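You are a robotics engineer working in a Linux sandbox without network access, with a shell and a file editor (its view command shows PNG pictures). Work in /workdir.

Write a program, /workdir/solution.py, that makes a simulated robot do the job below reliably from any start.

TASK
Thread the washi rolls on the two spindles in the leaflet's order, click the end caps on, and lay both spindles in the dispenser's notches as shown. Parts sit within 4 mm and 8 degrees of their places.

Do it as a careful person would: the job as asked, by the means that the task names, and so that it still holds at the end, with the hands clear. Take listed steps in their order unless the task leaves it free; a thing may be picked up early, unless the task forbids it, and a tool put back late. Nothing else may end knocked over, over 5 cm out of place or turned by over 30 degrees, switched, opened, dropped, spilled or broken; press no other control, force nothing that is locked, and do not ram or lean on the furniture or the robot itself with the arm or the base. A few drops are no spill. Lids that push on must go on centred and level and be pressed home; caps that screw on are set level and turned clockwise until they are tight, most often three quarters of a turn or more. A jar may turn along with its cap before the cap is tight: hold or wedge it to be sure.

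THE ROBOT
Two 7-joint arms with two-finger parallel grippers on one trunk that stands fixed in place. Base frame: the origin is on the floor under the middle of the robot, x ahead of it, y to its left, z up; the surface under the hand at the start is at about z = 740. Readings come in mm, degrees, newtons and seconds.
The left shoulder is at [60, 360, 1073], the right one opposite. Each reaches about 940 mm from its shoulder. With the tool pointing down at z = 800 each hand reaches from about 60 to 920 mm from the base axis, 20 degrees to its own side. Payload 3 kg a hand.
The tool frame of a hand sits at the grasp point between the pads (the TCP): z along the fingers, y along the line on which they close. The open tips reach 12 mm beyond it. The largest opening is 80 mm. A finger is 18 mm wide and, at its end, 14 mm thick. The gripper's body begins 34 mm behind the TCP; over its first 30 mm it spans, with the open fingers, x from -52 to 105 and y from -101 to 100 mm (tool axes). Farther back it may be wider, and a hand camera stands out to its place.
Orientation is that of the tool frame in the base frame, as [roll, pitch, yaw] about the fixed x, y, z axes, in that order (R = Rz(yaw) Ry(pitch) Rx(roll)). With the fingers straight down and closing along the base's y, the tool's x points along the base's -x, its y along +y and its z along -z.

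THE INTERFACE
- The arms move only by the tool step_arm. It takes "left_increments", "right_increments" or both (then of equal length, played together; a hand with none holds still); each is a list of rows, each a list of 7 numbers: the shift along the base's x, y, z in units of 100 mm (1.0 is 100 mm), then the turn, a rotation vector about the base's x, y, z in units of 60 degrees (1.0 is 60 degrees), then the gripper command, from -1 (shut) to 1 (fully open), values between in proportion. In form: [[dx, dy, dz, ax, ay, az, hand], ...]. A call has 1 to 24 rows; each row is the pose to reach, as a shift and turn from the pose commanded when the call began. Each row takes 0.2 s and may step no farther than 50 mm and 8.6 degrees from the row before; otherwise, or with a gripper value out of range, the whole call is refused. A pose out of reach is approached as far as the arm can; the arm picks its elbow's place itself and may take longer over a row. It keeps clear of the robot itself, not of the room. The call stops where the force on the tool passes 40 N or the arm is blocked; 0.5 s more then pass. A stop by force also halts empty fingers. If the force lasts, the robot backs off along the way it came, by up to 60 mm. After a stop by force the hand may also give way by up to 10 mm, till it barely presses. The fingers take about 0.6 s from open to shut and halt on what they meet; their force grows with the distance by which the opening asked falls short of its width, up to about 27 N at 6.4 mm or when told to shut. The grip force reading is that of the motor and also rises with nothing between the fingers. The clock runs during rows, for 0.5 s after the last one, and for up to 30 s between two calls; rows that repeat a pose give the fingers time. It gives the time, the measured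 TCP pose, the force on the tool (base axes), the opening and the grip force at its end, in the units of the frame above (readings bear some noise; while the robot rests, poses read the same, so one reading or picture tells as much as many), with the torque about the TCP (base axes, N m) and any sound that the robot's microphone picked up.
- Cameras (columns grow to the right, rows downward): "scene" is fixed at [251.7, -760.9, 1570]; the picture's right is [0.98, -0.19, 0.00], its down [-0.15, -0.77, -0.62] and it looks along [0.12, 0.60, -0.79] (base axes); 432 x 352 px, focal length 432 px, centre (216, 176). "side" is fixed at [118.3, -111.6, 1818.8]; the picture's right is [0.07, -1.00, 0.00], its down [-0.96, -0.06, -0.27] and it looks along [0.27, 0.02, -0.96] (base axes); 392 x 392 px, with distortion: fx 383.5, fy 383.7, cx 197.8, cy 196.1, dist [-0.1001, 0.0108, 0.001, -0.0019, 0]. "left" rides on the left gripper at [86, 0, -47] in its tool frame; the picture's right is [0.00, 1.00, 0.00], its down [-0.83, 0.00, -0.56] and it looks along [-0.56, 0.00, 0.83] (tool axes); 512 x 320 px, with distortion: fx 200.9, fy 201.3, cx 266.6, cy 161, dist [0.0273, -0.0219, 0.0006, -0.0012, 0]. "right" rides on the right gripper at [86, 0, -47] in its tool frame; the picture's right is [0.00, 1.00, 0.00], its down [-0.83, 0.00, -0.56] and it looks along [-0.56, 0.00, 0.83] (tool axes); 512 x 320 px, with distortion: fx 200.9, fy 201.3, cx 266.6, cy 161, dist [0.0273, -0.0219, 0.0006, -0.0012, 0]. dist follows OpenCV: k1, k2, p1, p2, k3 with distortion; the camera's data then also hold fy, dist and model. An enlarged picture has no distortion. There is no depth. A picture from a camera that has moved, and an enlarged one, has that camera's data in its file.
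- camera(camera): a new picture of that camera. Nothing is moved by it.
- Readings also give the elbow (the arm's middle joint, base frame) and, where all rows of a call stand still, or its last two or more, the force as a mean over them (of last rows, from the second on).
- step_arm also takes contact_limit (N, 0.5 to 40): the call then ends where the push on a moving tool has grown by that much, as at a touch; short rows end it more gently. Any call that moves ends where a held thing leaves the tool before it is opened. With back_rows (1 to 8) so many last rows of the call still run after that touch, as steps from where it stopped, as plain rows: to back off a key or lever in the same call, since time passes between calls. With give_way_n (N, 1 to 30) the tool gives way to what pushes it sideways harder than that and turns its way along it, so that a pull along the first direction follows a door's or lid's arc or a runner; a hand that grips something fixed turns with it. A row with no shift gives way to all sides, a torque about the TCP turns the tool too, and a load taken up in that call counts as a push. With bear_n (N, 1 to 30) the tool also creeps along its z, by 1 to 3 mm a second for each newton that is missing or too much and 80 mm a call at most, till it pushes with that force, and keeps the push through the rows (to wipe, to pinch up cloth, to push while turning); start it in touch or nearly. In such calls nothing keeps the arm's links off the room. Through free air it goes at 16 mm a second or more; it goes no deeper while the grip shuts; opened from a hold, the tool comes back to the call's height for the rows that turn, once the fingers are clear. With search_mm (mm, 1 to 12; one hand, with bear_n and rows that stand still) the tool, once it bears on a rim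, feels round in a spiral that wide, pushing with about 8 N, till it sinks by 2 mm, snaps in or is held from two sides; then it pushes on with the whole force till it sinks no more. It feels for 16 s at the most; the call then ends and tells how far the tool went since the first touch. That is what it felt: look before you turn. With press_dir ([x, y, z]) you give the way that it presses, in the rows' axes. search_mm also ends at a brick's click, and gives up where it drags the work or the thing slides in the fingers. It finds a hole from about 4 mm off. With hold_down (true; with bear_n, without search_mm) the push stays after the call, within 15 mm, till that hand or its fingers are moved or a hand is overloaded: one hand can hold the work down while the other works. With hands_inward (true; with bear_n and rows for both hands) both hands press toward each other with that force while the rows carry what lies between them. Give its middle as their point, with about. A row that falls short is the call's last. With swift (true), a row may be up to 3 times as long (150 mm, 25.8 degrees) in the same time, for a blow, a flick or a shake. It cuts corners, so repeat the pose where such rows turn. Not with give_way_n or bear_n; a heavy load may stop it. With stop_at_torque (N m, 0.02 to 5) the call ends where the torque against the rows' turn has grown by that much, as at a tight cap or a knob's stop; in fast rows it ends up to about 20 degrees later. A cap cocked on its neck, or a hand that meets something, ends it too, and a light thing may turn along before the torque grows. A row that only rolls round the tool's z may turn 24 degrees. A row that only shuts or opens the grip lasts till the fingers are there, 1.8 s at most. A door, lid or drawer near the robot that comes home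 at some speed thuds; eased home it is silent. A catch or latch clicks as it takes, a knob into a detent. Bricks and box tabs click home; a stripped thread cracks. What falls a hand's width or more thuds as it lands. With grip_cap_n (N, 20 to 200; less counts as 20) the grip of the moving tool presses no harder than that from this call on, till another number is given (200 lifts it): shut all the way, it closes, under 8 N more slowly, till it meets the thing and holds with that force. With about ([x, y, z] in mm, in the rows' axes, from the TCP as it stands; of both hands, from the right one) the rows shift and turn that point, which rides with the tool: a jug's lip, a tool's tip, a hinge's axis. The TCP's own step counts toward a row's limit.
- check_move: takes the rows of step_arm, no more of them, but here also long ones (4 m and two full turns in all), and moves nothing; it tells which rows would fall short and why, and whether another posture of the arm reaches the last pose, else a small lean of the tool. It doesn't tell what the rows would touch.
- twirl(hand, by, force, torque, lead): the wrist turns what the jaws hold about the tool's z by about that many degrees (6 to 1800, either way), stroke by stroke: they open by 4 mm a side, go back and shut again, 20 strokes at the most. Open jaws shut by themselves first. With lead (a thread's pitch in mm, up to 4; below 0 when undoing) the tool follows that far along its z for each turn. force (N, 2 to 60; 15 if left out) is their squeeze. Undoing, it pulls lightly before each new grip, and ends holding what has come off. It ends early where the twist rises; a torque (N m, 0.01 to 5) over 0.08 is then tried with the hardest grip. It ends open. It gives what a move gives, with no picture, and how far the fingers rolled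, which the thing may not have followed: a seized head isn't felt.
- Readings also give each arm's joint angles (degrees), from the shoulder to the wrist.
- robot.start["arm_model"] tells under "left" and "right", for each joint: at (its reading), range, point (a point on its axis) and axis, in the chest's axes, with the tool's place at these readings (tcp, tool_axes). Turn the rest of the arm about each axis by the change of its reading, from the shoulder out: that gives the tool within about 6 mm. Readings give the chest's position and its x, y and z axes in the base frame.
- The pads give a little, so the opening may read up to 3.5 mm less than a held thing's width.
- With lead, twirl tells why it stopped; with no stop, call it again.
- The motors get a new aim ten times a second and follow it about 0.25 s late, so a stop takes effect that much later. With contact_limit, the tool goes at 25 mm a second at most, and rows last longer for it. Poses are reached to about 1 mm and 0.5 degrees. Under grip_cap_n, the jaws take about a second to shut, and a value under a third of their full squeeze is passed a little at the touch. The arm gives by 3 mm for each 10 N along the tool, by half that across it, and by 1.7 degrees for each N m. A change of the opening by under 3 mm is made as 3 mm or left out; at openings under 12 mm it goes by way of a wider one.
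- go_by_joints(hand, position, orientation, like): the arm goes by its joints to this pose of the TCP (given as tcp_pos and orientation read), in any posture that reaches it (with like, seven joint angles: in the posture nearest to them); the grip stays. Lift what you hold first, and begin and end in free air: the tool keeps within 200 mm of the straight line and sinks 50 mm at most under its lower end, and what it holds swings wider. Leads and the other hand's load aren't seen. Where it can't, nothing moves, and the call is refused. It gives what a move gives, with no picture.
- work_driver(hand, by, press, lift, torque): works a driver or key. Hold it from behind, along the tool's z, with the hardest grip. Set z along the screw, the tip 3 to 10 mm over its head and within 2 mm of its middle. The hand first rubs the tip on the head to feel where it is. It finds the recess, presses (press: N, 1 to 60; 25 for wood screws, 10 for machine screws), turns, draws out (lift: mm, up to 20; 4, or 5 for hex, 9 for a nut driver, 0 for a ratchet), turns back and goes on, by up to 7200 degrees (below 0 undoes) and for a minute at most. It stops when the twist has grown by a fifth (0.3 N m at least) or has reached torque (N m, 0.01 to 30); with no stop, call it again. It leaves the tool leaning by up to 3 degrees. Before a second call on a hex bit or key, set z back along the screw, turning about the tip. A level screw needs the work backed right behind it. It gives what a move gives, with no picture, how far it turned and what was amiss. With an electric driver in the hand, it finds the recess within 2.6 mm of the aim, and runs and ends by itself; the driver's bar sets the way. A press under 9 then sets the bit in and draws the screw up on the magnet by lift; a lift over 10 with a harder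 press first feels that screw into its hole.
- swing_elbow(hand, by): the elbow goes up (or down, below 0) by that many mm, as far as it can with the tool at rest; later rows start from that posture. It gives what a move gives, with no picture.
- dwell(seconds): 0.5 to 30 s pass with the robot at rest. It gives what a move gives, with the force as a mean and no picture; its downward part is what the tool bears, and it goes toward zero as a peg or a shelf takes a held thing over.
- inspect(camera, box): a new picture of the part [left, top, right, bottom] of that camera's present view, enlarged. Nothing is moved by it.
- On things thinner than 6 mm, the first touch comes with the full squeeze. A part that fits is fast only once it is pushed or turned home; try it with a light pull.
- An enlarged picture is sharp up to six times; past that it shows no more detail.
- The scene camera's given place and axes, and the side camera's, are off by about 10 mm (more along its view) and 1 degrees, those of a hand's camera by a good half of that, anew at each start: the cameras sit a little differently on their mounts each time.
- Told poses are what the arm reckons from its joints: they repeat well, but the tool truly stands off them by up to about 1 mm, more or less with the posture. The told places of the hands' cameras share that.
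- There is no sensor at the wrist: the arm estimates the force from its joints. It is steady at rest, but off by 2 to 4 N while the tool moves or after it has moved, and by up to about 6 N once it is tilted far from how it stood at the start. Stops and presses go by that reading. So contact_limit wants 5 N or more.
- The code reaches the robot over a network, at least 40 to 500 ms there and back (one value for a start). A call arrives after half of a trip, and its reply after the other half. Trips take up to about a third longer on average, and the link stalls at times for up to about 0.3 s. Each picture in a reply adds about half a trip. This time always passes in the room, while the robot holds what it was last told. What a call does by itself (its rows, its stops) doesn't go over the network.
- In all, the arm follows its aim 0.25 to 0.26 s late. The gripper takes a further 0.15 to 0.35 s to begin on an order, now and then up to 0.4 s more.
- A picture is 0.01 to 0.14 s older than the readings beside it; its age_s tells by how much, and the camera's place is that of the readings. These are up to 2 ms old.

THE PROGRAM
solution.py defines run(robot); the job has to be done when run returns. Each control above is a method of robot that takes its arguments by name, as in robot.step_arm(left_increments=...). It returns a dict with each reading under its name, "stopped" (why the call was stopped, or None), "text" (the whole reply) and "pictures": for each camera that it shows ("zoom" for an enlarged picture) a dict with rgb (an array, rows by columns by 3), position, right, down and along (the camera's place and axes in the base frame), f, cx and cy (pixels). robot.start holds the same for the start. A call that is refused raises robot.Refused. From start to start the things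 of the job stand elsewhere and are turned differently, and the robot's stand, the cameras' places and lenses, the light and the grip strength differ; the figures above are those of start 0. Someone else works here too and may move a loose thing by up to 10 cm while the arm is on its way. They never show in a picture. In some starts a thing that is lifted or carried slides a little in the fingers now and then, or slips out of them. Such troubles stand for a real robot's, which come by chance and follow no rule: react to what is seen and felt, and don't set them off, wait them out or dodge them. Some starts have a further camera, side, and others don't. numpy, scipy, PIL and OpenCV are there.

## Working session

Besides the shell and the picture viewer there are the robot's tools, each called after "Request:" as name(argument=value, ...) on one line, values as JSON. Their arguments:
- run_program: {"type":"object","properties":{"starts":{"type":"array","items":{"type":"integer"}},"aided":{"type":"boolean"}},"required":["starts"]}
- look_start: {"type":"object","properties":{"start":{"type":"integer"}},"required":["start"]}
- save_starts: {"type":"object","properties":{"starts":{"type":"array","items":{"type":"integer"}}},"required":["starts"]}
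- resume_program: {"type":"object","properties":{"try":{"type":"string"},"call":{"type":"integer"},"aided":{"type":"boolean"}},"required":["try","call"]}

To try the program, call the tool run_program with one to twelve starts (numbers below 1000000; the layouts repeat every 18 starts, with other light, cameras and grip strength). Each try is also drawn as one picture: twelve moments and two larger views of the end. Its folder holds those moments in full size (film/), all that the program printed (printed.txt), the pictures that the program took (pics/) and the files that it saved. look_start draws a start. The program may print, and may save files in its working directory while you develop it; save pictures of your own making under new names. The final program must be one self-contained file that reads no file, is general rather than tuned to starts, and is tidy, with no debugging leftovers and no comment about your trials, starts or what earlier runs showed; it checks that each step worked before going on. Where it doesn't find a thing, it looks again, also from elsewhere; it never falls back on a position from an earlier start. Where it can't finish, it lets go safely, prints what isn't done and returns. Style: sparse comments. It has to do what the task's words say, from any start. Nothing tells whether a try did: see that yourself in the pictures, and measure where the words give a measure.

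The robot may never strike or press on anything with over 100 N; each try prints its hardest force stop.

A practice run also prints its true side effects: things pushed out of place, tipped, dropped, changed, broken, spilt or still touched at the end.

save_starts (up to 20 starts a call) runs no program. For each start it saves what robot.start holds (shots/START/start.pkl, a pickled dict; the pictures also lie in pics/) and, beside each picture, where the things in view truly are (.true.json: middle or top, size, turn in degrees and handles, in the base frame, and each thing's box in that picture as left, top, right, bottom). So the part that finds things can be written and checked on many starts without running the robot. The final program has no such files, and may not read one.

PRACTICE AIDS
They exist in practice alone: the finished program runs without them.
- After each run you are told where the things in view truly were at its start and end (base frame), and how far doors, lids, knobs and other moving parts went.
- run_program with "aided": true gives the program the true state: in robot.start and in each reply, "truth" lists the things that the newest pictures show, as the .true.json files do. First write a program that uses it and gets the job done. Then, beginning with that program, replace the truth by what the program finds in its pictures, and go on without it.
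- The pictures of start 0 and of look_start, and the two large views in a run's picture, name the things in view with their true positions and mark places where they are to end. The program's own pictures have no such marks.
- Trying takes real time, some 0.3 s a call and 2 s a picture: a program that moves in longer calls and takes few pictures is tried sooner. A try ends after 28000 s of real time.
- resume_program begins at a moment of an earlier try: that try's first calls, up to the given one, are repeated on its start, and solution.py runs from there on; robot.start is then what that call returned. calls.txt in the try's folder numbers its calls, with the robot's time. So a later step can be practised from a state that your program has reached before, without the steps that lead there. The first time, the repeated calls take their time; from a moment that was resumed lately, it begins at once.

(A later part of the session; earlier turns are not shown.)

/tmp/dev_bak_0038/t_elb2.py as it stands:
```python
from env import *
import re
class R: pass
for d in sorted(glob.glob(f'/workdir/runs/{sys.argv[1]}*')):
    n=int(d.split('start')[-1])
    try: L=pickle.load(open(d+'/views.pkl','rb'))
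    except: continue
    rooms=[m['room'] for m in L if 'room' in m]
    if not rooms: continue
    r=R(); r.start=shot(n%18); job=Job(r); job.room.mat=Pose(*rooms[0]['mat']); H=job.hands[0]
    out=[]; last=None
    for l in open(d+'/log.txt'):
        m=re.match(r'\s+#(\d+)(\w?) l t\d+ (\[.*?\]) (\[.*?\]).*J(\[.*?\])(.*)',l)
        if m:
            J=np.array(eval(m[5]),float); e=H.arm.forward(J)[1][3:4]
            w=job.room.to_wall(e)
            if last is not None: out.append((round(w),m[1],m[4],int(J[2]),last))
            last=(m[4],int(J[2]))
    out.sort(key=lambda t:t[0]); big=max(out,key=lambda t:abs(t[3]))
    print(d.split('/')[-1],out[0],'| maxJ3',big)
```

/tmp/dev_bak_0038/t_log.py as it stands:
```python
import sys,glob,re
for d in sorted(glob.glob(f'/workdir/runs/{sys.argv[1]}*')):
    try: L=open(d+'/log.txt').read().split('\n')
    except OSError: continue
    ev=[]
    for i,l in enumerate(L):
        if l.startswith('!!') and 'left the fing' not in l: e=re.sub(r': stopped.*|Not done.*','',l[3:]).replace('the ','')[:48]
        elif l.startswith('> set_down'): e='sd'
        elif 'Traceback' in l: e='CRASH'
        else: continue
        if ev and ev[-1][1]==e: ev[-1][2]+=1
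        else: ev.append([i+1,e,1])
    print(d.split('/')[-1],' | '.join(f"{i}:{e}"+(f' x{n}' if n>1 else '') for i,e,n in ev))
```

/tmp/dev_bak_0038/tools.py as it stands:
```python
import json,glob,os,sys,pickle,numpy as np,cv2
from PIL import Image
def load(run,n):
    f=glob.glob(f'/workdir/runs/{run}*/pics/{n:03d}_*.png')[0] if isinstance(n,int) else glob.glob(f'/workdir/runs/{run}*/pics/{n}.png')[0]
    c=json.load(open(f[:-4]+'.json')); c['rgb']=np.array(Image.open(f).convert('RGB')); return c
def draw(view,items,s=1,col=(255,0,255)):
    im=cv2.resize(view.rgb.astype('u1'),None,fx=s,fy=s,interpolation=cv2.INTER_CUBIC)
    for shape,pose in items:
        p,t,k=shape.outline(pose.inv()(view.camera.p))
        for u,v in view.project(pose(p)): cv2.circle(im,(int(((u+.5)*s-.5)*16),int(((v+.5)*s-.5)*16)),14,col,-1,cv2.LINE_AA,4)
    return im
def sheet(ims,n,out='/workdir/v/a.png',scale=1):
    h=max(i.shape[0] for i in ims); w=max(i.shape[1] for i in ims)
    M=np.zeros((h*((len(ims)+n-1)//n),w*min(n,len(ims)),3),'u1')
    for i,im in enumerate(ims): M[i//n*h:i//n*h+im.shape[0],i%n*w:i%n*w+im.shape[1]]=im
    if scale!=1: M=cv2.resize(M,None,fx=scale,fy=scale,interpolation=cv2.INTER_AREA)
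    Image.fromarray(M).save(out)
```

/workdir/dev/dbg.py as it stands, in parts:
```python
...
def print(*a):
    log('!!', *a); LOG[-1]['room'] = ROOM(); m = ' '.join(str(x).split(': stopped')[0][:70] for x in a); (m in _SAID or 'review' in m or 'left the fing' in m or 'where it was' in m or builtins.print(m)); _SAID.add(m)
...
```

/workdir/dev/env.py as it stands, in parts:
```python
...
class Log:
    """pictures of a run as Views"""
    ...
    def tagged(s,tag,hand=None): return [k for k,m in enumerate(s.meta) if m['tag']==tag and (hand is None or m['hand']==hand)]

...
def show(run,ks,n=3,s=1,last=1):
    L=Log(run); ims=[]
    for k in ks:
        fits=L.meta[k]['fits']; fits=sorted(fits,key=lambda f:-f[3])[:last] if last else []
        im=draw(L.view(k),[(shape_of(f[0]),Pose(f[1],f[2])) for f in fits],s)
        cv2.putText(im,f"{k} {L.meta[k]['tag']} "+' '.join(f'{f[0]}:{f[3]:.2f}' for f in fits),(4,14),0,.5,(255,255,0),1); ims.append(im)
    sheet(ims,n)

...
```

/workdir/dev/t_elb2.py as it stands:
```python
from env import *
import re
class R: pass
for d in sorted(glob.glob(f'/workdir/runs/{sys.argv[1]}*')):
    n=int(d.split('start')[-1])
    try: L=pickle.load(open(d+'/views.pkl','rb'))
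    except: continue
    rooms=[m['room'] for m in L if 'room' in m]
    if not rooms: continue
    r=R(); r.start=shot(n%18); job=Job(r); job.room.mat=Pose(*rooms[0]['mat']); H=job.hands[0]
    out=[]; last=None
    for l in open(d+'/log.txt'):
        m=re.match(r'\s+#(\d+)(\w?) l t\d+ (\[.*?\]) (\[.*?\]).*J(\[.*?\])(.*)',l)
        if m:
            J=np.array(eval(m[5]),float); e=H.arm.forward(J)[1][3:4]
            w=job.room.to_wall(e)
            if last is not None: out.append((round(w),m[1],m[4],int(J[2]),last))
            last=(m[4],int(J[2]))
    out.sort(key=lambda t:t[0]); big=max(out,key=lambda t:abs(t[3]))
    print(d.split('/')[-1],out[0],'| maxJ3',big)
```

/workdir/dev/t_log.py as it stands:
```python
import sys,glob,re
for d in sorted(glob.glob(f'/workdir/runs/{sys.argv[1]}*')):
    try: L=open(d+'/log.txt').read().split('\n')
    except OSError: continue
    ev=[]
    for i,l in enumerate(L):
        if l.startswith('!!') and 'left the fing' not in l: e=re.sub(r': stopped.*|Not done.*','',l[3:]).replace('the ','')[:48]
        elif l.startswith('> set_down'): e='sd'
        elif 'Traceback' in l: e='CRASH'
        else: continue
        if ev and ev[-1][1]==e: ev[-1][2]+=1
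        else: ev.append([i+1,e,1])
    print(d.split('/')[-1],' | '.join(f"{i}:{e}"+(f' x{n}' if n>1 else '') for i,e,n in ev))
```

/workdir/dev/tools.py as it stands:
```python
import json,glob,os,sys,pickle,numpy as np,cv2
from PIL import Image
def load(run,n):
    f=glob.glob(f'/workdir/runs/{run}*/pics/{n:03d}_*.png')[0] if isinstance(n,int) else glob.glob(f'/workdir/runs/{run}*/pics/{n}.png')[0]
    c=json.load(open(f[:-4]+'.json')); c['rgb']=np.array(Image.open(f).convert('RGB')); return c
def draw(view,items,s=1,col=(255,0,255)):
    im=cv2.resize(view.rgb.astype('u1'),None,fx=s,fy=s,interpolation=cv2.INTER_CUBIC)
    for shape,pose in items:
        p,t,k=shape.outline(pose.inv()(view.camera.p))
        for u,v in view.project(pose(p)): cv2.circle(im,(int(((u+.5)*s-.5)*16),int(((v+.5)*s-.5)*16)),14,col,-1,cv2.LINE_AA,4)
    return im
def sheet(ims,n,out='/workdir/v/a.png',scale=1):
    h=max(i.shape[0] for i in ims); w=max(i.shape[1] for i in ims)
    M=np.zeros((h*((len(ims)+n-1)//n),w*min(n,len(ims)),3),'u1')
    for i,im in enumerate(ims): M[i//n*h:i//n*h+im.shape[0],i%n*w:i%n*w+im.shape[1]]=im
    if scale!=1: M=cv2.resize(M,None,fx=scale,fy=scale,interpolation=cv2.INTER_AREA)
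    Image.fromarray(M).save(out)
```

Request:
run_program(starts=[4035,8071,1018,2027,3036,4045,5054,6063,7072,8081])

```text
start 4035: the program ran to its end; ended at 681 s after 577 calls; force stops 0; side effects: none; picture: runs/016_start4035/film.png
truly, at the start (base frame, mm): washi tape dispenser middle [683.0, -52.0, 790.0], turned 26.0 degrees; wooden spindle middle [456.0, 134.0, 807.0], turned 55.0 degrees; red washi roll middle [523.0, 309.0, 756.0], turned 118.0 degrees; orange washi roll middle [763.0, -351.0, 756.0], turned 54.0 degrees; yellow washi roll middle [468.0, 10.0, 756.0], turned -5.0 degrees; green washi roll middle [616.0, 144.0, 756.0], turned -134.0 degrees; teal washi roll middle [540.0, 136.0, 756.0], turned -144.0 degrees; wooden spindle middle [489.0, -162.0, 807.0], turned -33.0 degrees; blue washi roll middle [676.0, -461.0, 756.0], turned -169.0 degrees; purple washi roll middle [550.0, 11.0, 756.0], turned 49.0 degrees; pink washi roll middle [721.0, -262.0, 756.0], turned 1.0 degrees; brown washi roll middle [483.0, -87.0, 756.0], turned -177.0 degrees; black washi roll middle [497.0, -240.0, 756.0], turned 41.0 degrees; white end cap middle [709.0, 115.0, 754.0], turned 106.0 degrees; white end cap middle [631.0, -238.0, 754.0], turned -104.0 degrees; washi dispenser project board middle [595.0, -62.0, 750.0], turned -88.0 degrees
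truly, at the end (base frame, mm): washi tape dispenser middle [683.0, -52.0, 790.0], turned 26.0 degrees; wooden spindle middle [700.0, -85.0, 795.0], turned 116.0 degrees; red washi roll middle [669.0, -99.0, 794.0], turned -64.0 degrees; orange washi roll middle [683.0, -93.0, 794.0], turned -64.0 degrees; yellow washi roll middle [696.0, -86.0, 794.0], turned 116.0 degrees; green washi roll middle [710.0, -80.0, 794.0], turned -64.0 degrees; teal washi roll middle [724.0, -73.0, 794.0], turned -65.0 degrees; wooden spindle middle [665.0, -13.0, 819.0], turned -64.0 degrees; blue washi roll middle [634.0, -27.0, 818.0], turned 116.0 degrees; purple washi roll middle [648.0, -21.0, 818.0], turned -64.0 degrees; pink washi roll middle [662.0, -14.0, 818.0], turned -65.0 degrees; brown washi roll middle [676.0, -7.0, 818.0], turned 115.0 degrees; black washi roll middle [690.0, -1.0, 818.0], turned -65.0 degrees; white end cap middle [736.0, -67.0, 795.0], turned -64.0 degrees; white end cap middle [701.0, 5.0, 819.0], turned 116.0 degrees; yellow stamped t-shirt middle [690.0, -783.0, 770.0], its own corners (two of the hem, then the upper outer ends) [[655.0, -772.0, 742.0], [664.0, -714.0, 742.0], [646.0, -751.0, 763.0], [724.0, -783.0, 741.0]], the middle of its top edge [723.0, -720.0, 742.0], 21% lying open
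wall 826 cpu 34 pics 233

start 8071: the program ran to its end; ended at 595 s after 519 calls; force stops 0; side effects: none; picture: runs/016_start8071/film.png
truly, at the start (base frame, mm): washi tape dispenser middle [507.0, 100.0, 790.0], turned -89.0 degrees; wooden spindle middle [354.0, 255.0, 807.0], turned -1.0 degrees; red washi roll middle [584.0, 249.0, 756.0], turned 62.0 degrees; orange washi roll middle [347.0, 61.0, 756.0], turned -91.0 degrees; yellow washi roll middle [562.0, 481.0, 756.0], turned 103.0 degrees; green washi roll middle [457.0, 473.0, 756.0], turned 44.0 degrees; teal washi roll middle [345.0, 376.0, 756.0], turned 152.0 degrees; wooden spindle middle [609.0, -258.0, 807.0], turned -44.0 degrees; blue washi roll middle [387.0, -85.0, 756.0], turned -60.0 degrees; purple washi roll middle [527.0, 328.0, 756.0], turned 120.0 degrees; pink washi roll middle [522.0, -284.0, 756.0], turned -32.0 degrees; brown washi roll middle [385.0, -218.0, 756.0], turned -101.0 degrees; black washi roll middle [447.0, -302.0, 756.0], turned 61.0 degrees; white end cap middle [645.0, 431.0, 753.0], turned 98.0 degrees; white end cap middle [647.0, -129.0, 754.0], turned 179.0 degrees; washi dispenser leaflet middle [809.0, 36.0, 873.0], turned -84.0 degrees
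truly, at the end (base frame, mm): washi tape dispenser middle [507.0, 100.0, 790.0], turned -89.0 degrees; wooden spindle middle [470.0, 99.0, 795.0], turned 1.0 degrees; red washi roll middle [469.0, 133.0, 794.0], turned 1.0 degrees; orange washi roll middle [470.0, 118.0, 794.0], turned 1.0 degrees; yellow washi roll middle [470.0, 103.0, 794.0], turned -179.0 degrees; green washi roll middle [470.0, 87.0, 794.0], turned 1.0 degrees; teal washi roll middle [470.0, 72.0, 794.0], turned -179.0 degrees; wooden spindle middle [550.0, 99.0, 819.0], turned 0.0 degrees; blue washi roll middle [549.0, 133.0, 818.0], turned 0.0 degrees; purple washi roll middle [550.0, 118.0, 818.0], turned -180.0 degrees; pink washi roll middle [550.0, 102.0, 818.0], turned 0.0 degrees; brown washi roll middle [550.0, 87.0, 818.0], turned 0.0 degrees; black washi roll middle [550.0, 71.0, 818.0], turned -180.0 degrees; white end cap middle [471.0, 59.0, 795.0], turned -179.0 degrees; white end cap middle [550.0, 59.0, 819.0], turned 2.0 degrees; yellow stamped t-shirt middle [590.0, -633.0, 770.0], its own corners (two of the hem, then the upper outer ends) [[555.0, -622.0, 742.0], [564.0, -564.0, 742.0], [546.0, -601.0, 763.0], [624.0, -633.0, 741.0]], the middle of its top edge [623.0, -570.0, 742.0], 21% lying open
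wall 764 cpu 35 pics 212

start 1018: the program ran to its end; ended at 732 s after 530 calls; force stops 0; side effects: none; picture: runs/016_start1018/film.png
truly, at the start (base frame, mm): washi tape dispenser middle [461.0, -99.0, 790.0], turned -87.0 degrees; wooden spindle middle [373.0, 164.0, 807.0], turned 156.0 degrees; red washi roll middle [303.0, 62.0, 756.0], turned -158.0 degrees; orange washi roll middle [592.0, -185.0, 756.0], turned -153.0 degrees; yellow washi roll middle [473.0, 127.0, 756.0], turned -68.0 degrees; green washi roll middle [452.0, 263.0, 756.0], turned -163.0 degrees; teal washi roll middle [551.0, 264.0, 756.0], turned -14.0 degrees; wooden spindle middle [371.0, -290.0, 807.0], turned -80.0 degrees; blue washi roll middle [307.0, -328.0, 756.0], turned -44.0 degrees; purple washi roll middle [309.0, 266.0, 756.0], turned -24.0 degrees; pink washi roll middle [502.0, -250.0, 756.0], turned 37.0 degrees; brown washi roll middle [427.0, -493.0, 756.0], turned 107.0 degrees; black washi roll middle [317.0, -161.0, 756.0], turned 172.0 degrees; white end cap middle [580.0, 147.0, 754.0], turned -67.0 degrees; white end cap middle [364.0, -396.0, 754.0], turned 15.0 degrees; washi dispenser leaflet middle [757.0, -47.0, 873.0], turned -95.0 degrees
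truly, at the end (base frame, mm): washi tape dispenser middle [459.0, -99.0, 790.0], turned -87.0 degrees; wooden spindle middle [423.0, -101.0, 795.0], turned -177.0 degrees; red washi roll middle [420.0, -68.0, 794.0], turned -177.0 degrees; orange washi roll middle [422.0, -83.0, 794.0], turned 3.0 degrees; yellow washi roll middle [423.0, -98.0, 794.0], turned 3.0 degrees; green washi roll middle [423.0, -113.0, 794.0], turned -177.0 degrees; teal washi roll middle [424.0, -128.0, 794.0], turned 3.0 degrees; wooden spindle middle [502.0, -98.0, 819.0], turned 3.0 degrees; blue washi roll middle [500.0, -64.0, 818.0], turned 3.0 degrees; purple washi roll middle [501.0, -79.0, 818.0], turned 3.0 degrees; pink washi roll middle [502.0, -94.0, 818.0], turned -177.0 degrees; brown washi roll middle [503.0, -109.0, 818.0], turned -177.0 degrees; black washi roll middle [504.0, -125.0, 818.0], turned -177.0 degrees; white end cap middle [425.0, -142.0, 795.0], turned 3.0 degrees; white end cap middle [504.0, -138.0, 819.0], turned -177.0 degrees; yellow stamped t-shirt middle [540.0, -783.0, 770.0], its own corners (two of the hem, then the upper outer ends) [[505.0, -772.0, 742.0], [514.0, -714.0, 742.0], [496.0, -751.0, 763.0], [574.0, -783.0, 741.0]], the middle of its top edge [573.0, -720.0, 742.0], 21% lying open
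wall 846 cpu 35 pics 210

start 2027: the program ran to its end; ended at 671 s after 510 calls; force stops 0; side effects: none; picture: runs/016_start2027/film.png
truly, at the start (base frame, mm): washi tape dispenser middle [358.0, 66.0, 789.0], turned -2.0 degrees; wooden spindle middle [529.0, 392.0, 807.0], turned 80.0 degrees; red washi roll middle [522.0, 13.0, 756.0], turned 127.0 degrees; orange washi roll middle [521.0, -145.0, 756.0], turned 50.0 degrees; yellow washi roll middle [352.0, 224.0, 756.0], turned -81.0 degrees; green washi roll middle [607.0, 55.0, 756.0], turned -165.0 degrees; teal washi roll middle [576.0, 160.0, 756.0], turned 15.0 degrees; wooden spindle middle [431.0, -381.0, 807.0], turned 37.0 degrees; blue washi roll middle [434.0, -307.0, 756.0], turned -91.0 degrees; purple washi roll middle [428.0, 332.0, 756.0], turned 134.0 degrees; pink washi roll middle [349.0, -149.0, 756.0], turned -55.0 degrees; brown washi roll middle [520.0, -385.0, 756.0], turned -23.0 degrees; black washi roll middle [656.0, -307.0, 755.0], turned -158.0 degrees; white end cap middle [649.0, 156.0, 754.0], turned 47.0 degrees; white end cap middle [405.0, -221.0, 754.0], turned 27.0 degrees; washi dispenser leaflet middle [823.0, -52.0, 873.0], turned -86.0 degrees
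truly, at the end (base frame, mm): washi tape dispenser middle [358.0, 65.0, 789.0], turned -2.0 degrees; wooden spindle middle [357.0, 28.0, 794.0], turned -95.0 degrees; red washi roll middle [323.0, 29.0, 792.0], turned -98.0 degrees; orange washi roll middle [339.0, 28.0, 792.0], turned -99.0 degrees; yellow washi roll middle [354.0, 28.0, 792.0], turned 87.0 degrees; green washi roll middle [369.0, 27.0, 793.0], turned -70.0 degrees; teal washi roll middle [384.0, 26.0, 793.0], turned 95.0 degrees; wooden spindle middle [359.0, 108.0, 818.0], turned -95.0 degrees; blue washi roll middle [326.0, 110.0, 816.0], turned 87.0 degrees; purple washi roll middle [341.0, 109.0, 816.0], turned -93.0 degrees; pink washi roll middle [357.0, 108.0, 817.0], turned 88.0 degrees; brown washi roll middle [372.0, 108.0, 817.0], turned 93.0 degrees; black washi roll middle [387.0, 107.0, 818.0], turned 84.0 degrees; white end cap middle [397.0, 26.0, 795.0], turned -97.0 degrees; white end cap middle [400.0, 107.0, 819.0], turned -126.0 degrees; yellow stamped t-shirt middle [589.0, -733.0, 770.0], its own corners (two of the hem, then the upper outer ends) [[554.0, -722.0, 742.0], [564.0, -664.0, 742.0], [545.0, -701.0, 763.0], [624.0, -733.0, 741.0]], the middle of its top edge [622.0, -670.0, 742.0], 21% lying open
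wall 833 cpu 28 pics 202

start 3036: the program ran to its end; ended at 772 s after 516 calls; force stops 0; side effects: none; picture: runs/016_start3036/film.png
truly, at the start (base frame, mm): washi tape dispenser middle [509.0, 41.0, 790.0], turned -91.0 degrees; wooden spindle middle [382.0, 355.0, 807.0], turned 97.0 degrees; red washi roll middle [474.0, 252.0, 756.0], turned 40.0 degrees; orange washi roll middle [508.0, -114.0, 756.0], turned -175.0 degrees; yellow washi roll middle [352.0, 287.0, 756.0], turned -68.0 degrees; green washi roll middle [584.0, 434.0, 756.0], turned 159.0 degrees; teal washi roll middle [349.0, 55.0, 756.0], turned 93.0 degrees; wooden spindle middle [488.0, -370.0, 807.0], turned 100.0 degrees; blue washi roll middle [357.0, -299.0, 756.0], turned -174.0 degrees; purple washi roll middle [569.0, 142.0, 756.0], turned -83.0 degrees; pink washi roll middle [368.0, -229.0, 756.0], turned 174.0 degrees; brown washi roll middle [447.0, -249.0, 756.0], turned -85.0 degrees; black washi roll middle [366.0, -148.0, 756.0], turned 124.0 degrees; white end cap middle [444.0, 357.0, 754.0], turned 7.0 degrees; white end cap middle [627.0, -326.0, 754.0], turned -174.0 degrees; washi dispenser leaflet middle [777.0, 134.0, 873.0], turned -91.0 degrees
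truly, at the end (base frame, mm): washi tape dispenser middle [510.0, 41.0, 790.0], turned -91.0 degrees; wooden spindle middle [473.0, 41.0, 795.0], turned 179.0 degrees; red washi roll middle [474.0, 75.0, 794.0], turned -1.0 degrees; orange washi roll middle [473.0, 59.0, 794.0], turned 179.0 degrees; yellow washi roll middle [473.0, 44.0, 794.0], turned -1.0 degrees; green washi roll middle [473.0, 29.0, 794.0], turned 179.0 degrees; teal washi roll middle [473.0, 14.0, 794.0], turned 179.0 degrees; wooden spindle middle [552.0, 40.0, 819.0], turned 179.0 degrees; blue washi roll middle [553.0, 74.0, 818.0], turned -1.0 degrees; purple washi roll middle [552.0, 59.0, 818.0], turned 179.0 degrees; pink washi roll middle [552.0, 44.0, 818.0], turned 179.0 degrees; brown washi roll middle [552.0, 29.0, 818.0], turned -1.0 degrees; black washi roll middle [551.0, 13.0, 818.0], turned 179.0 degrees; white end cap middle [473.0, 0.0, 795.0], turned -1.0 degrees; white end cap middle [551.0, 0.0, 819.0], turned -1.0 degrees; yellow stamped t-shirt middle [590.0, -683.0, 770.0], its own corners (two of the hem, then the upper outer ends) [[555.0, -672.0, 742.0], [564.0, -614.0, 742.0], [546.0, -651.0, 763.0], [624.0, -683.0, 741.0]], the middle of its top edge [623.0, -620.0, 742.0], 21% lying open
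wall 933 cpu 38 pics 203

start 4045: the program ran to its end; ended at 953 s after 702 calls; force stops 0; side effects: none; picture: runs/016_start4045/film.png
truly, at the start (base frame, mm): washi tape dispenser middle [534.0, -126.0, 790.0], turned 107.0 degrees; wooden spindle middle [352.0, -30.0, 807.0], turned -110.0 degrees; red washi roll middle [343.0, 44.0, 756.0], turned 38.0 degrees; orange washi roll middle [386.0, -466.0, 756.0], turned -147.0 degrees; yellow washi roll middle [432.0, 56.0, 756.0], turned -140.0 degrees; green washi roll middle [388.0, 283.0, 756.0], turned -59.0 degrees; teal washi roll middle [528.0, 38.0, 756.0], turned 12.0 degrees; wooden spindle middle [314.0, -210.0, 807.0], turned 38.0 degrees; blue washi roll middle [445.0, -334.0, 756.0], turned 155.0 degrees; purple washi roll middle [505.0, 165.0, 756.0], turned -34.0 degrees; pink washi roll middle [492.0, -258.0, 756.0], turned 112.0 degrees; brown washi roll middle [498.0, -492.0, 756.0], turned 0.0 degrees; black washi roll middle [290.0, -281.0, 755.0], turned 172.0 degrees; white end cap middle [609.0, 241.0, 754.0], turned 151.0 degrees; white end cap middle [537.0, -377.0, 754.0], turned -114.0 degrees; washi dispenser leaflet middle [781.0, -117.0, 873.0], turned -80.0 degrees
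truly, at the end (base frame, mm): washi tape dispenser middle [534.0, -126.0, 790.0], turned 107.0 degrees; wooden spindle middle [569.0, -114.0, 795.0], turned -163.0 degrees; red washi roll middle [579.0, -147.0, 794.0], turned 17.0 degrees; orange washi roll middle [575.0, -132.0, 794.0], turned -163.0 degrees; yellow washi roll middle [571.0, -117.0, 794.0], turned 17.0 degrees; green washi roll middle [566.0, -103.0, 794.0], turned -163.0 degrees; teal washi roll middle [561.0, -88.0, 794.0], turned 17.0 degrees; wooden spindle middle [493.0, -138.0, 819.0], turned 17.0 degrees; blue washi roll middle [503.0, -170.0, 818.0], turned -164.0 degrees; purple washi roll middle [498.0, -155.0, 818.0], turned -164.0 degrees; pink washi roll middle [494.0, -140.0, 818.0], turned -164.0 degrees; brown washi roll middle [489.0, -126.0, 818.0], turned 17.0 degrees; black washi roll middle [485.0, -111.0, 818.0], turned -163.0 degrees; white end cap middle [558.0, -76.0, 795.0], turned 17.0 degrees; white end cap middle [481.0, -99.0, 819.0], turned -163.0 degrees; yellow stamped t-shirt middle [540.0, -783.0, 770.0], its own corners (two of the hem, then the upper outer ends) [[505.0, -772.0, 742.0], [514.0, -714.0, 742.0], [496.0, -751.0, 763.0], [574.0, -783.0, 741.0]], the middle of its top edge [573.0, -720.0, 742.0], 21% lying open
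the left hand met something on its way down
not found: spindle
wall 1049 cpu 97 pics 289

start 5054: the program ran to its end; ended at 797 s after 544 calls; force stops 0; side effects: none; picture: runs/016_start5054/film.png
truly, at the start (base frame, mm): washi tape dispenser middle [581.0, 99.0, 790.0], turned 1.0 degrees; wooden spindle middle [695.0, 89.0, 807.0], turned 59.0 degrees; red washi roll middle [629.0, 286.0, 756.0], turned -159.0 degrees; orange washi roll middle [679.0, -333.0, 756.0], turned -3.0 degrees; yellow washi roll middle [450.0, 32.0, 756.0], turned 69.0 degrees; green washi roll middle [407.0, 138.0, 756.0], turned -39.0 degrees; teal washi roll middle [553.0, 215.0, 756.0], turned 175.0 degrees; wooden spindle middle [397.0, -116.0, 807.0], turned -65.0 degrees; blue washi roll middle [455.0, -272.0, 756.0], turned -113.0 degrees; purple washi roll middle [570.0, 439.0, 756.0], turned -163.0 degrees; pink washi roll middle [572.0, -376.0, 756.0], turned 115.0 degrees; brown washi roll middle [593.0, -225.0, 756.0], turned 22.0 degrees; black washi roll middle [562.0, -83.0, 756.0], turned 27.0 degrees; white end cap middle [688.0, 165.0, 754.0], turned 139.0 degrees; white end cap middle [685.0, -147.0, 754.0], turned 52.0 degrees; washi dispenser project board middle [550.0, 19.0, 750.0], turned -89.0 degrees
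truly, at the end (base frame, mm): washi tape dispenser middle [596.0, 99.0, 790.0], turned 1.0 degrees; wooden spindle middle [597.0, 61.0, 795.0], turned -89.0 degrees; red washi roll middle [564.0, 61.0, 794.0], turned 91.0 degrees; orange washi roll middle [579.0, 62.0, 794.0], turned -89.0 degrees; yellow washi roll middle [594.0, 61.0, 794.0], turned -89.0 degrees; green washi roll middle [609.0, 62.0, 794.0], turned 91.0 degrees; teal washi roll middle [624.0, 62.0, 794.0], turned -89.0 degrees; wooden spindle middle [597.0, 142.0, 819.0], turned 90.0 degrees; blue washi roll middle [564.0, 142.0, 818.0], turned 90.0 degrees; purple washi roll middle [579.0, 142.0, 818.0], turned 89.0 degrees; pink washi roll middle [594.0, 142.0, 818.0], turned 90.0 degrees; brown washi roll middle [610.0, 142.0, 818.0], turned -90.0 degrees; black washi roll middle [625.0, 142.0, 818.0], turned -90.0 degrees; white end cap middle [638.0, 62.0, 795.0], turned -89.0 degrees; white end cap middle [638.0, 142.0, 819.0], turned -90.0 degrees; yellow stamped t-shirt middle [639.0, -683.0, 770.0], its own corners (two of the hem, then the upper outer ends) [[604.0, -672.0, 742.0], [614.0, -614.0, 742.0], [595.0, -651.0, 763.0], [674.0, -683.0, 741.0]], the middle of its top edge [672.0, -620.0, 742.0], 21% lying open
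wall 907 cpu 36 pics 216

start 6063: the program ran to its end; ended at 1158 s after 653 calls; force stops 0; side effects: none; picture: runs/016_start6063/film.png
truly, at the start (base frame, mm): washi tape dispenser middle [563.0, -13.0, 790.0], turned -89.0 degrees; wooden spindle middle [592.0, 245.0, 807.0], turned 28.0 degrees; red washi roll middle [663.0, 338.0, 756.0], turned 78.0 degrees; orange washi roll middle [654.0, -153.0, 756.0], turned 88.0 degrees; yellow washi roll middle [401.0, 203.0, 756.0], turned -83.0 degrees; green washi roll middle [452.0, 364.0, 756.0], turned -109.0 degrees; teal washi roll middle [657.0, 137.0, 756.0], turned 161.0 degrees; wooden spindle middle [556.0, -259.0, 807.0], turned 175.0 degrees; blue washi roll middle [567.0, -333.0, 756.0], turned 109.0 degrees; purple washi roll middle [485.0, 175.0, 756.0], turned 25.0 degrees; pink washi roll middle [670.0, -253.0, 756.0], turned 55.0 degrees; brown washi roll middle [387.0, -301.0, 755.0], turned 99.0 degrees; black washi roll middle [424.0, -150.0, 756.0], turned 141.0 degrees; white end cap middle [671.0, 274.0, 754.0], turned 17.0 degrees; white end cap middle [679.0, -65.0, 754.0], turned 177.0 degrees; washi dispenser leaflet middle [844.0, 66.0, 873.0], turned -88.0 degrees
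truly, at the end (base frame, mm): washi tape dispenser middle [563.0, -13.0, 790.0], turned -89.0 degrees; wooden spindle middle [526.0, -14.0, 795.0], turned 0.0 degrees; red washi roll middle [525.0, 20.0, 794.0], turned -180.0 degrees; orange washi roll middle [526.0, 5.0, 794.0], turned -180.0 degrees; yellow washi roll middle [526.0, -10.0, 794.0], turned 0.0 degrees; green washi roll middle [526.0, -27.0, 794.0], turned -180.0 degrees; teal washi roll middle [526.0, -42.0, 794.0], turned -180.0 degrees; wooden spindle middle [606.0, -12.0, 819.0], turned 1.0 degrees; blue washi roll middle [606.0, 21.0, 818.0], turned -179.0 degrees; purple washi roll middle [606.0, 6.0, 818.0], turned 1.0 degrees; pink washi roll middle [606.0, -9.0, 818.0], turned -179.0 degrees; brown washi roll middle [606.0, -24.0, 818.0], turned -179.0 degrees; black washi roll middle [606.0, -39.0, 818.0], turned -179.0 degrees; white end cap middle [526.0, -54.0, 795.0], turned 0.0 degrees; white end cap middle [606.0, -53.0, 819.0], turned -179.0 degrees; yellow stamped t-shirt middle [639.0, -683.0, 770.0], its own corners (two of the hem, then the upper outer ends) [[604.0, -672.0, 742.0], [614.0, -614.0, 742.0], [595.0, -651.0, 763.0], [674.0, -683.0, 741.0]], the middle of its top edge [672.0, -620.0, 742.0], 21% lying open
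the spindle can't be made out in the fingers
wall 1328 cpu 44 pics 253

start 7072: the program ran to its end; ended at 778 s after 518 calls; force stops 0; side effects: none; picture: runs/016_start7072/film.png
truly, at the start (base frame, mm): washi tape dispenser middle [575.0, -130.0, 790.0], turned 15.0 degrees; wooden spindle middle [352.0, -40.0, 807.0], turned 17.0 degrees; red washi roll middle [530.0, 96.0, 756.0], turned 120.0 degrees; orange washi roll middle [468.0, -347.0, 756.0], turned -111.0 degrees; yellow washi roll middle [531.0, 345.0, 756.0], turned -105.0 degrees; green washi roll middle [631.0, 78.0, 756.0], turned 53.0 degrees; teal washi roll middle [379.0, 29.0, 756.0], turned 66.0 degrees; wooden spindle middle [501.0, -264.0, 807.0], turned -126.0 degrees; blue washi roll middle [622.0, -424.0, 756.0], turned 39.0 degrees; purple washi roll middle [405.0, 226.0, 756.0], turned 67.0 degrees; pink washi roll middle [353.0, -326.0, 755.0], turned -22.0 degrees; brown washi roll middle [614.0, -350.0, 756.0], turned 96.0 degrees; black washi roll middle [404.0, -202.0, 756.0], turned 95.0 degrees; white end cap middle [541.0, 165.0, 754.0], turned -107.0 degrees; white end cap middle [456.0, -425.0, 754.0], turned -47.0 degrees; washi dispenser project board middle [504.0, -66.0, 750.0], turned -88.0 degrees
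truly, at the end (base frame, mm): washi tape dispenser middle [527.0, -58.0, 790.0], turned 14.0 degrees; wooden spindle middle [537.0, -94.0, 795.0], turned -76.0 degrees; red washi roll middle [504.0, -103.0, 794.0], turned 104.0 degrees; orange washi roll middle [519.0, -99.0, 794.0], turned 104.0 degrees; yellow washi roll middle [533.0, -96.0, 794.0], turned 105.0 degrees; green washi roll middle [548.0, -92.0, 794.0], turned -76.0 degrees; teal washi roll middle [563.0, -88.0, 794.0], turned 105.0 degrees; wooden spindle middle [516.0, -16.0, 819.0], turned 104.0 degrees; blue washi roll middle [483.0, -25.0, 818.0], turned -76.0 degrees; purple washi roll middle [498.0, -21.0, 818.0], turned -76.0 degrees; pink washi roll middle [513.0, -17.0, 818.0], turned 104.0 degrees; brown washi roll middle [527.0, -13.0, 818.0], turned -76.0 degrees; black washi roll middle [542.0, -9.0, 818.0], turned 104.0 degrees; white end cap middle [576.0, -84.0, 795.0], turned 104.0 degrees; white end cap middle [555.0, -6.0, 819.0], turned -76.0 degrees; yellow stamped t-shirt middle [590.0, -783.0, 770.0], its own corners (two of the hem, then the upper outer ends) [[555.0, -772.0, 742.0], [564.0, -714.0, 742.0], [546.0, -751.0, 763.0], [624.0, -783.0, 741.0]], the middle of its top edge [623.0, -720.0, 742.0], 21% lying open
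wall 889 cpu 39 pics 208

start 8081: the program ran to its end; ended at 734 s after 562 calls; force stops 0; side effects: none; picture: runs/016_start8081/film.png
truly, at the start (base frame, mm): washi tape dispenser middle [491.0, -11.0, 790.0], turned 21.0 degrees; wooden spindle middle [650.0, -11.0, 807.0], turned 111.0 degrees; red washi roll middle [575.0, 393.0, 756.0], turned -123.0 degrees; orange washi roll middle [637.0, -94.0, 756.0], turned 27.0 degrees; yellow washi roll middle [616.0, 58.0, 756.0], turned -10.0 degrees; green washi roll middle [594.0, 268.0, 756.0], turned -101.0 degrees; teal washi roll middle [342.0, 64.0, 755.0], turned 46.0 degrees; wooden spindle middle [463.0, -259.0, 807.0], turned -174.0 degrees; blue washi roll middle [414.0, -333.0, 756.0], turned -173.0 degrees; purple washi roll middle [365.0, 274.0, 756.0], turned 127.0 degrees; pink washi roll middle [656.0, -344.0, 756.0], turned 8.0 degrees; brown washi roll middle [529.0, -378.0, 756.0], turned -34.0 degrees; black washi roll middle [538.0, -303.0, 756.0], turned -11.0 degrees; white end cap middle [596.0, 164.0, 754.0], turned -122.0 degrees; white end cap middle [477.0, -193.0, 754.0], turned 155.0 degrees; washi dispenser project board middle [503.0, -30.0, 750.0], turned -90.0 degrees
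truly, at the end (base frame, mm): washi tape dispenser middle [491.0, -11.0, 790.0], turned 21.0 degrees; wooden spindle middle [504.0, -45.0, 795.0], turned -70.0 degrees; red washi roll middle [472.0, -57.0, 794.0], turned 110.0 degrees; orange washi roll middle [486.0, -51.0, 794.0], turned -70.0 degrees; yellow washi roll middle [501.0, -47.0, 794.0], turned 110.0 degrees; green washi roll middle [516.0, -40.0, 794.0], turned 110.0 degrees; teal washi roll middle [530.0, -35.0, 794.0], turned -69.0 degrees; wooden spindle middle [477.0, 29.0, 819.0], turned 111.0 degrees; blue washi roll middle [445.0, 17.0, 818.0], turned 111.0 degrees; purple washi roll middle [460.0, 23.0, 818.0], turned -69.0 degrees; pink washi roll middle [474.0, 28.0, 818.0], turned -69.0 degrees; brown washi roll middle [488.0, 34.0, 818.0], turned -69.0 degrees; black washi roll middle [502.0, 39.0, 818.0], turned -69.0 degrees; white end cap middle [542.0, -31.0, 795.0], turned -70.0 degrees; white end cap middle [515.0, 44.0, 819.0], turned -69.0 degrees; yellow stamped t-shirt middle [590.0, -733.0, 770.0], its own corners (two of the hem, then the upper outer ends) [[555.0, -722.0, 742.0], [564.0, -664.0, 742.0], [546.0, -701.0, 763.0], [624.0, -733.0, 741.0]], the middle of its top edge [623.0, -670.0, 742.0], 21% lying open
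wall 852 cpu 42 pics 226
```

```bash
cd /workdir/dev; python3 t_log.py 016; python3 t_elb2.py 016 | cut -c1-90; grep -c leant ../runs/016*/log.txt | grep -v ':0'; grep -n 'left the f\|review lost' ../runs/016*/log.txt | cut -c9-110;  D=../runs/016_start4045; n=$(grep -n 'met something' $D/log.txt | head -1 | cut -d: -f1); sed -n $((n-16)),$((n+12))p $D/log.txt | cut -c1-200
```

```text
016_start1018 546:cap isn't where it was | 604:sd x2
016_start2027 595:sd x2
016_start3036 618:sd x2
016_start4035 243:sd x3
016_start4045 338:spindle isn't where it was | 339:sd | 343:left hand met something on its way down | 344:sd | 367:review lost yellow roll [382.9 148.  782.3] pic1 | 808:not found: spindle | 1190:sd x2
016_start5054 401:blue roll isn't where it was | 662:sd | 706:spindle isn't where it was | 778:sd
016_start6063 299:orange roll isn't where it was | 676:sd | 755:spindle can't be made out in fingers | 756:sd | 859:spindle can't be made out in fingers | 860:sd | 939:spindle can't be made out in fingers | 940:sd | 995:spindle can't be made out in fingers | 996:sd | 1075:spindle can't be made out in fingers | 1076:sd x2
016_start7072 616:sd x2
016_start8071 618:sd x2
016_start8081 207:sd | 341:yellow roll isn't where it was | 678:sd x2
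016_start1018 (93, '529', '[-180, 0, 180]', -31, ('[180, -10, -178]', -8)) | maxJ3 (135, '
016_start2027 (161, '416', '[180, 36, 42]', 66, ('[-180, 24, 71]', 57)) | maxJ3 (161, '416
016_start3036 (213, '429', '[-179, 45, 51]', 47, ('[-179, 45, 51]', 49)) | maxJ3 (362, '43
016_start4035 (141, '100', '[-180, 0, -180]', -16, ('[180, -30, -180]', -2)) | maxJ3 (153,
016_start4045 (143, '79', '[-180, 0, 180]', 1, ('[180, -30, 180]', 20)) | maxJ3 (206, '45'
016_start5054 (221, '290', '[180, 0, -170]', -2, ('[-180, 0, -170]', -2)) | maxJ3 (286, '4
016_start6063 (163, '425', '[-180, 30, 77]', 66, ('[-180, 14, 104]', 38)) | maxJ3 (163, '4
016_start7072 (148, '155', '[-180, 0, 180]', -2, ('[180, 0, 140]', 15)) | maxJ3 (305, '312
016_start8071 (265, '441', '[-180, -48, -180]', 24, ('[-180, -48, -180]', 23)) | maxJ3 (29
016_start8081 (180, '172', '[-176, 3, 99]', 2, ('[-176, 3, 99]', 2)) | maxJ3 (209, '465', 
016_start4045/log.txt:367:!! review lost yellow roll [382.9 148.  782.3] pic101
   #196 l t220 [434.4, 57.9, 785.8] [180, -45, -140] Fz-3.4 w43.6 J[12, 32, 14, 124, 42, 54, 31]  
   #197 l t222 [433.8, 58.2, 899.3] [180, -45, -140] Fz-1.2 w43.6 J[11, 16, 14, 128, 41, 64, 38]  
   #198 l t223 [423.8, 43.6, 899.1] [-180, -46, -172] Fz-3.1 w43.6 J[15, 24, 16, 114, 21, 79, 29]  
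   #199 l t225 [412.9, 28.3, 899.5] [180, -46, 156] Fz-2.7 w43.6 J[21, 30, 19, 104, 3, 90, 17]  
   #200 l t226 [407.5, 19.9, 899.6] [180, -45, 140] Fz-3.2 w43.6 J[24, 32, 21, 101, -5, 93, 10]  
      fit measure_load pic94 ROLL [405.1  23.2 882.5] ax[-0.1 -0.5 57.3] d[-1.5  1.7 -0.3] s=0.77
      fit measure pic95 L2 [406.1  22.9 749.6] ax[-0.1 -0.5 57.3] d[-0.4  0.3  0. ] s=0.12
      fit measure pic95 L2 [413.6  22.8 749.6] ax[-0.2 -0.3 57.3] d[ 0.1  0.2 -0.1] s=0.12
      fit measure pic95 L2 [406.1  28.6 749.6] ax[-0.1 -0.3 57.3] d[-0.4 -1.   0. ] s=0.22
      fit measure pic95 L2 [399.3  22.4 749.7] ax[-0.1 -0.4 57.3] d[-0.2 -0.2  0.1] s=0.17
      fit measure pic95 L2 [405.8  14.5 749.6] ax[-0.1 -0.1 57.3] d[-0.7 -1.1 -0. ] s=0.17
!! the spindle isn't where it was
> set_down left
   #203 l t227 [385.1, 146.0, 899.4] [-180, -45, 150] Fz-4.5 w43.6 J[15, 16, 17, 124, -2, 83, 5]  
      fit measure_load pic96 ROLL [383.1 148.5 882.5] ax[ 0.  -0.1 57.3] d[ 0.9 -0.2  0.2] s=0.70
   #205 l t232 [385.3, 145.7, 813.9] [-180, -45, 150] Fz-0.1 w43.6 J[16, 27, 16, 124, -5, 73, 6] stopped in row 13 (left hand): TOUCH 
!! the left hand met something on its way down: stopped in row 13 (left hand): the force on the tool changed by as much as was asked; the commanded pose now lies on the row's line, as far along as the
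> set_down left
   #206 l t233 [384.9, 145.9, 900.1] [-180, -45, 150] Fz-3.9 w43.6 J[15, 16, 17, 124, -2, 84, 5]  
   #207 l t235 [382.9, 145.2, 899.4] [-180, -45, 110] Fz-2.8 w43.6 J[20, 14, 22, 129, -23, 80, -12]  
      fit measure_load pic97 ROLL [382.  149.4 882.3] ax[-0.2  0.2 57.3] d[-1.   1.1 -0.2] s=0.74
   #209 l t240 [383.7, 144.8, 802.2] [-180, -45, 110] Fz-4.4 w43.6 J[22, 27, 19, 128, -28, 71, -6] stopped in row 14 (left hand): TOUCH 
   #210 l t240 [383.7, 144.8, 803.8] [-180, -45, 110] Fz-4.2 w43.6 J[22, 27, 19, 128, -28, 71, -6]  
   #211 l t242 [383.8, 143.9, 799.5] [-180, -44, 110] Fz-2.3 w43.6 J[22, 27, 19, 128, -28, 70, -6] stopped in row 4 (left hand): TOUCH 
> release left
   #212 l t243 [383.9, 143.7, 799.8] [-180, -44, 110] Fz0.5 w53.6 J[22, 27, 19, 128, -28, 71, -6]  
   #213 l t244 [383.3, 143.6, 818.6] [-180, -45, 110] Fz-2.4 w53.6 J[22, 25, 20, 128, -27, 73, -7]  
   #214 l t246 [383.1, 144.4, 898.0] [-180, -45, 110] Fz-3.0 w53.6 J[21, 14, 22, 129, -23, 80, -12]  
   #215 l t247 [383.0, 144.5, 897.9] [-180, -45, 110] Fz-2.9 w63.6 J[21, 14, 22, 129, -23, 81, -12]  
```

```bash
cd /workdir/dev; D=../runs/016_start4045; sed -n 355,1190p $D/log.txt | grep -v '^   #\|fit recover\|fit identify\|fit check' | cut -c1-150 | head -75; python3 - <<'E'
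from env import *
L=Log('016_start4045')
ks=L.tagged('recover'); print(ks)
show('016_start4045',[95,96,101]+ks[:2]+ks[-1:],3)
E
```

```text
      fit review pic100 ROLL [382.9 147.6 782.3] ax[-0.2  0.6 57.3] d[ 0.  -0.4 -0.1] s=0.06
      fit review pic101 ROLL [382.2 147.  782.2] ax[-0.5  0.7 57.3] d[-0.7 -1.1 -0.1] s=0.03
!! review lost yellow roll [382.9 148.  782.3] pic101
      tape identify yellow 0.02 orange 0.28 tape[158.5 135.3  42.4] core[160.1 155.9 142.4] at[383.5 147.5 748.7]
      fit review pic103 ROLL [505.8 165.4 748.6] ax[-0.1 -0.3 57.3] d[-0.1 -0.9 -0. ] s=0.34
      fallen L2 views3 mid[402.6  29.6 823.5] ax[ 9.4 -9.6 55.7] merit 0.68
      fallen L2 views4 mid[396.6  25.4 825.3] ax[14.4 -3.9 55.3] merit 0.73
      fallen L2 views5 mid[395.1  27.3 817.8] ax[10.4 -5.4 56.1] merit 0.66
      fallen L2 views6 mid[400.8  31.8 805.3] ax[ -9.6  17.4 -53.8] merit 0.67
      fallen L2 views7 mid[400.7  30.8 808.9] ax[ -7.2  18.3 -53.8] merit 0.70
      fallen L2 views8 mid[399.   29.9 808.6] ax[ -9.1  16.3 -54.2] merit 0.62
      fallen L2 views9 mid[399.4  31.1 804.5] ax[ -9.9  13.5 -54.8] merit 0.59
      fallen L2 views10 mid[399.7  30.2 804.2] ax[ -8.8  14.7 -54.7] merit 0.61
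      fit review pic136 ROLL [506.7 165.8 748.6] ax[ 0.1 -0.1 57.3] d[ 0.8 -0.4  0. ] s=0.37
      fallen L2 views11 mid[400.9  32.4 806.1] ax[ -8.8  15.6 -54.4] merit 0.58
      fallen L2 views12 mid[403.2  32.  806. ] ax[ -3.8  18.  -54.3] merit 0.57
      fallen L2 views13 mid[402.5  32.3 802.9] ax[ -4.4  15.1 -55.1] merit 0.55
      fallen L2 views14 mid[403.6  32.1 806.3] ax[ -4.4  18.  -54.2] merit 0.51
      fallen L2 views15 mid[403.1  32.  806.6] ax[ -3.4  18.  -54.3] merit 0.50
      fallen L2 views16 mid[403.7  31.4 807.7] ax[ -3.2  18.5 -54.1] merit 0.47
      fallen L2 views17 mid[403.9  32.3 805.9] ax[ -3.4  18.4 -54.2] merit 0.44
      fallen L2 views18 mid[404.   32.3 806.6] ax[ -3.6  18.  -54.3] merit 0.42
!! not found: spindle
> thread spindle yellow roll
> stand spindle
  < move yellow roll cost 1.6 left side 150 pitch 10 cpu0.2
> take yellow roll
      fit measure pic164 ROLL [383.2 147.4 748.8] ax[ 0.2 -0.2 57.3] d[-0.3 -0.1  0.1] s=0.91
      tape  yellow 0.03 orange 0.28 tape[164.5 140.7  45.4] core[166.6 162.7 149.6] at[383.2 147.4 748.8]
      fit measure pic165 ROLL [383.2 147.2 748.9] ax[ 0.2 -0.3 57.3] d[-0.1 -0.2  0.1] s=0.85
      tape  yellow 0.02 orange 0.30 tape[109.4  89.7  18.5] core[107.5 102.2  88.8] at[383.2 147.2 748.9]
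      fit measure_load pic166 ROLL [407.8  21.9 882.9] ax[ 0.8  0.8 57.3] d[0.3 1.  0.2] s=0.70
      fit measure pic167 L2 [406.9  21.8 748.5] ax[ 0.3  0.7 57.3] d[ 0.5  0.4 -0. ] s=0.39
      fit measure pic167 L2 [413.8  21.5 748.4] ax[ 0.3  0.4 57.3] d[ 0.3  0.1 -0. ] s=0.13
      fit measure pic167 L2 [406.   27.9 748.5] ax[ 0.5  0.6 57.3] d[-0.4 -0.5 -0. ] s=0.08
      fit measure pic167 L2 [399.3  21.9 748.4] ax[ 0.3  0.5 57.3] d[-0.2  0.4 -0.1] s=0.13
      fit measure pic167 L2 [405.6  14.7 748.5] ax[ 0.4  0.4 57.3] d[-0.9  0.2 -0. ] s=0.18
      fit measure_load pic168 ROLL [407.2  22.4 869.3] ax[ 0.2  0.4 57.3] d[ 0.4 -0.3 -0. ] s=0.74
      fit measure pic169 L2 [407.3  21.2 748.3] ax[-0.   1.1 57.3] d[ 0.4 -0.6 -0.2] s=0.35
      fit measure pic169 L2 [413.7  21.6 748.6] ax[ 0.6  0.7 57.3] d[-0.3 -0.2  0.1] s=0.15
      fit measure pic169 L2 [406.8  27.8 748.5] ax[ 0.4  0.8 57.3] d[-0.1 -1.   0.1] s=0.08
      fit measure pic169 L2 [399.5  21.6 748.4] ax[ 0.3  0.8 57.3] d[-0.5 -0.2 -0.1] s=0.14
      fit measure pic169 L2 [406.5  13.8 748.4] ax[ 0.4  0.9 57.3] d[-0.4 -1.  -0. ] s=0.20
      fit measure_load pic170 ROLL [407.7  22.5 854.9] ax[ 0.   1.  57.3] d[ 0.1  0.4 -0.2] s=0.75
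      fit measure_load pic171 ROLL [406.8  23.1 869.6] ax[ 0.   1.1 57.3] d[-0.4 -0.1 -0.3] s=0.71
      fit measure pic172 L2 [407.4  21.1 748.2] ax[-0.1  1.3 57.3] d[ 0.1 -0.2 -0.1] s=0.38
      fit measure pic172 L2 [415.4  21.3 748.3] ax[-0.3  0.9 57.3] d[ 1.1  0.1 -0. ] s=0.15
      fit measure pic172 L2 [407.5  28.5 748.2] ax[-0.1  1.  57.3] d[ 0.2  0.3 -0.1] s=0.09
      fit measure pic172 L2 [400.1  20.8 748.3] ax[ 0.1  1.1 57.3] d[-0.3 -0.4  0.1] s=0.09
      fit measure pic172 L2 [406.8  13.7 748.4] ax[ 0.1  1.  57.3] d[-0.5 -0.5  0.2] s=0.25
      fit measure_load pic173 ROLL [406.8  23.  869.5] ax[ 0.   1.1 57.3] d[ 0.1  0.  -0.1] s=0.73
      fit measure pic174 L2 [407.4  21.1 748.2] ax[-0.1  1.3 57.3] d[-0. -0. -0.] s=0.39
      fit measure pic174 L2 [414.8  20.9 748.1] ax[-0.   1.5 57.3] d[ 0.4 -0.2 -0. ] s=0.13
      fit measure pic174 L2 [407.6  28.4 748.1] ax[-0.2  1.1 57.3] d[ 0.2  0.3 -0.1] s=0.09
      fit measure pic174 L2 [400.7  20.9 748.2] ax[-0.1  1.3 57.3] d[ 0.2 -0.2 -0. ] s=0.08
      fit measure pic174 L2 [406.7  13.6 748.2] ax[ 0.1  1.4 57.3] d[-0.8 -0.4  0. ] s=0.23
      fit measure_load pic175 ROLL [407.4  23.  824. ] ax[-0.3  1.4 57.3] d[ 0.2 -0.4  0.3] s=0.79
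> release left
      fit confirm pic176 ROLL [407.5  22.7 796.1] ax[ 0.2  0.1 57.3] d[0.2 0.5 0.9] s=0.80
> thread spindle green roll
> stand spindle
  < move green roll cost 3.3 left side 170 pitch 20 cpu0.8
> take green roll
      fit measure pic178 ROLL [388.  284.5 748.7] ax[ 0.2 -0.2 57.3] d[-0.3 -0.2 -0.1] s=0.73
      tape  green 0.03 black 0.82 tape[47.8 82.8 37.9] core[129.1 125.6 113.7] at[388.  284.5 748.7]
      fit measure pic179 ROLL [388.4 284.2 748.9] ax[ 0.2 -0.1 57.3] d[ 0.4 -0.3  0.1] s=0.70
      tape  green 0.07 yellow 0.78 tape[31.2 59.  20. ] core[95.5 90.7 77.9] at[388.4 284.2 748.9]
      fit measure_load pic180 ROLL [407.6  25.  882.7] ax[-0.1  1.3 57.3] d[ 0.   1.3 -0. ] s=0.63
      fit measure pic181 L3 [407.8  22.2 748.1] ax[-0.4  1.  57.3] d[ 0.3  1.1 -0.1] s=0.54
      fit measure pic181 L3 [415.5  19.1 748.2] ax[-0.   1.3 57.3] d[ 1.1 -1.9  0. ] s=0.22
      fit measure pic181 L3 [406.4  28.2 748.1] ax[-0.2  1.3 57.3] d[-1.   0.2 -0. ] s=0.10
      fit measure pic181 L3 [399.8  22.4 748.2] ax[-0.1  1.1 57.3] d[-0.6  1.4  0. ] s=0.13
      fit measure pic181 L3 [408.9  12.8 748.1] ax[-0.1  1.5 57.3] d[ 1.5 -1.2 -0. ] s=0.13
      fit measure_load pic182 ROLL [406.8  23.5 869.3] ax[-0.3  0.9 57.3] d[-0.1 -0.2 -0.1] s=0.64
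      fit measure pic183 L3 [407.7  22.2 748.4] ax[-0.3  0.7 57.3] d[-0.   0.   0.3] s=0.51
[107, 108, 111, 112, 115, 116, 119, 120, 123, 124, 126, 127, 130, 131, 134, 135, 137, 138, 141, 142, 144, 145, 147, 148, 150, 151, 153, 154, 156, 157, 159, 160]
```

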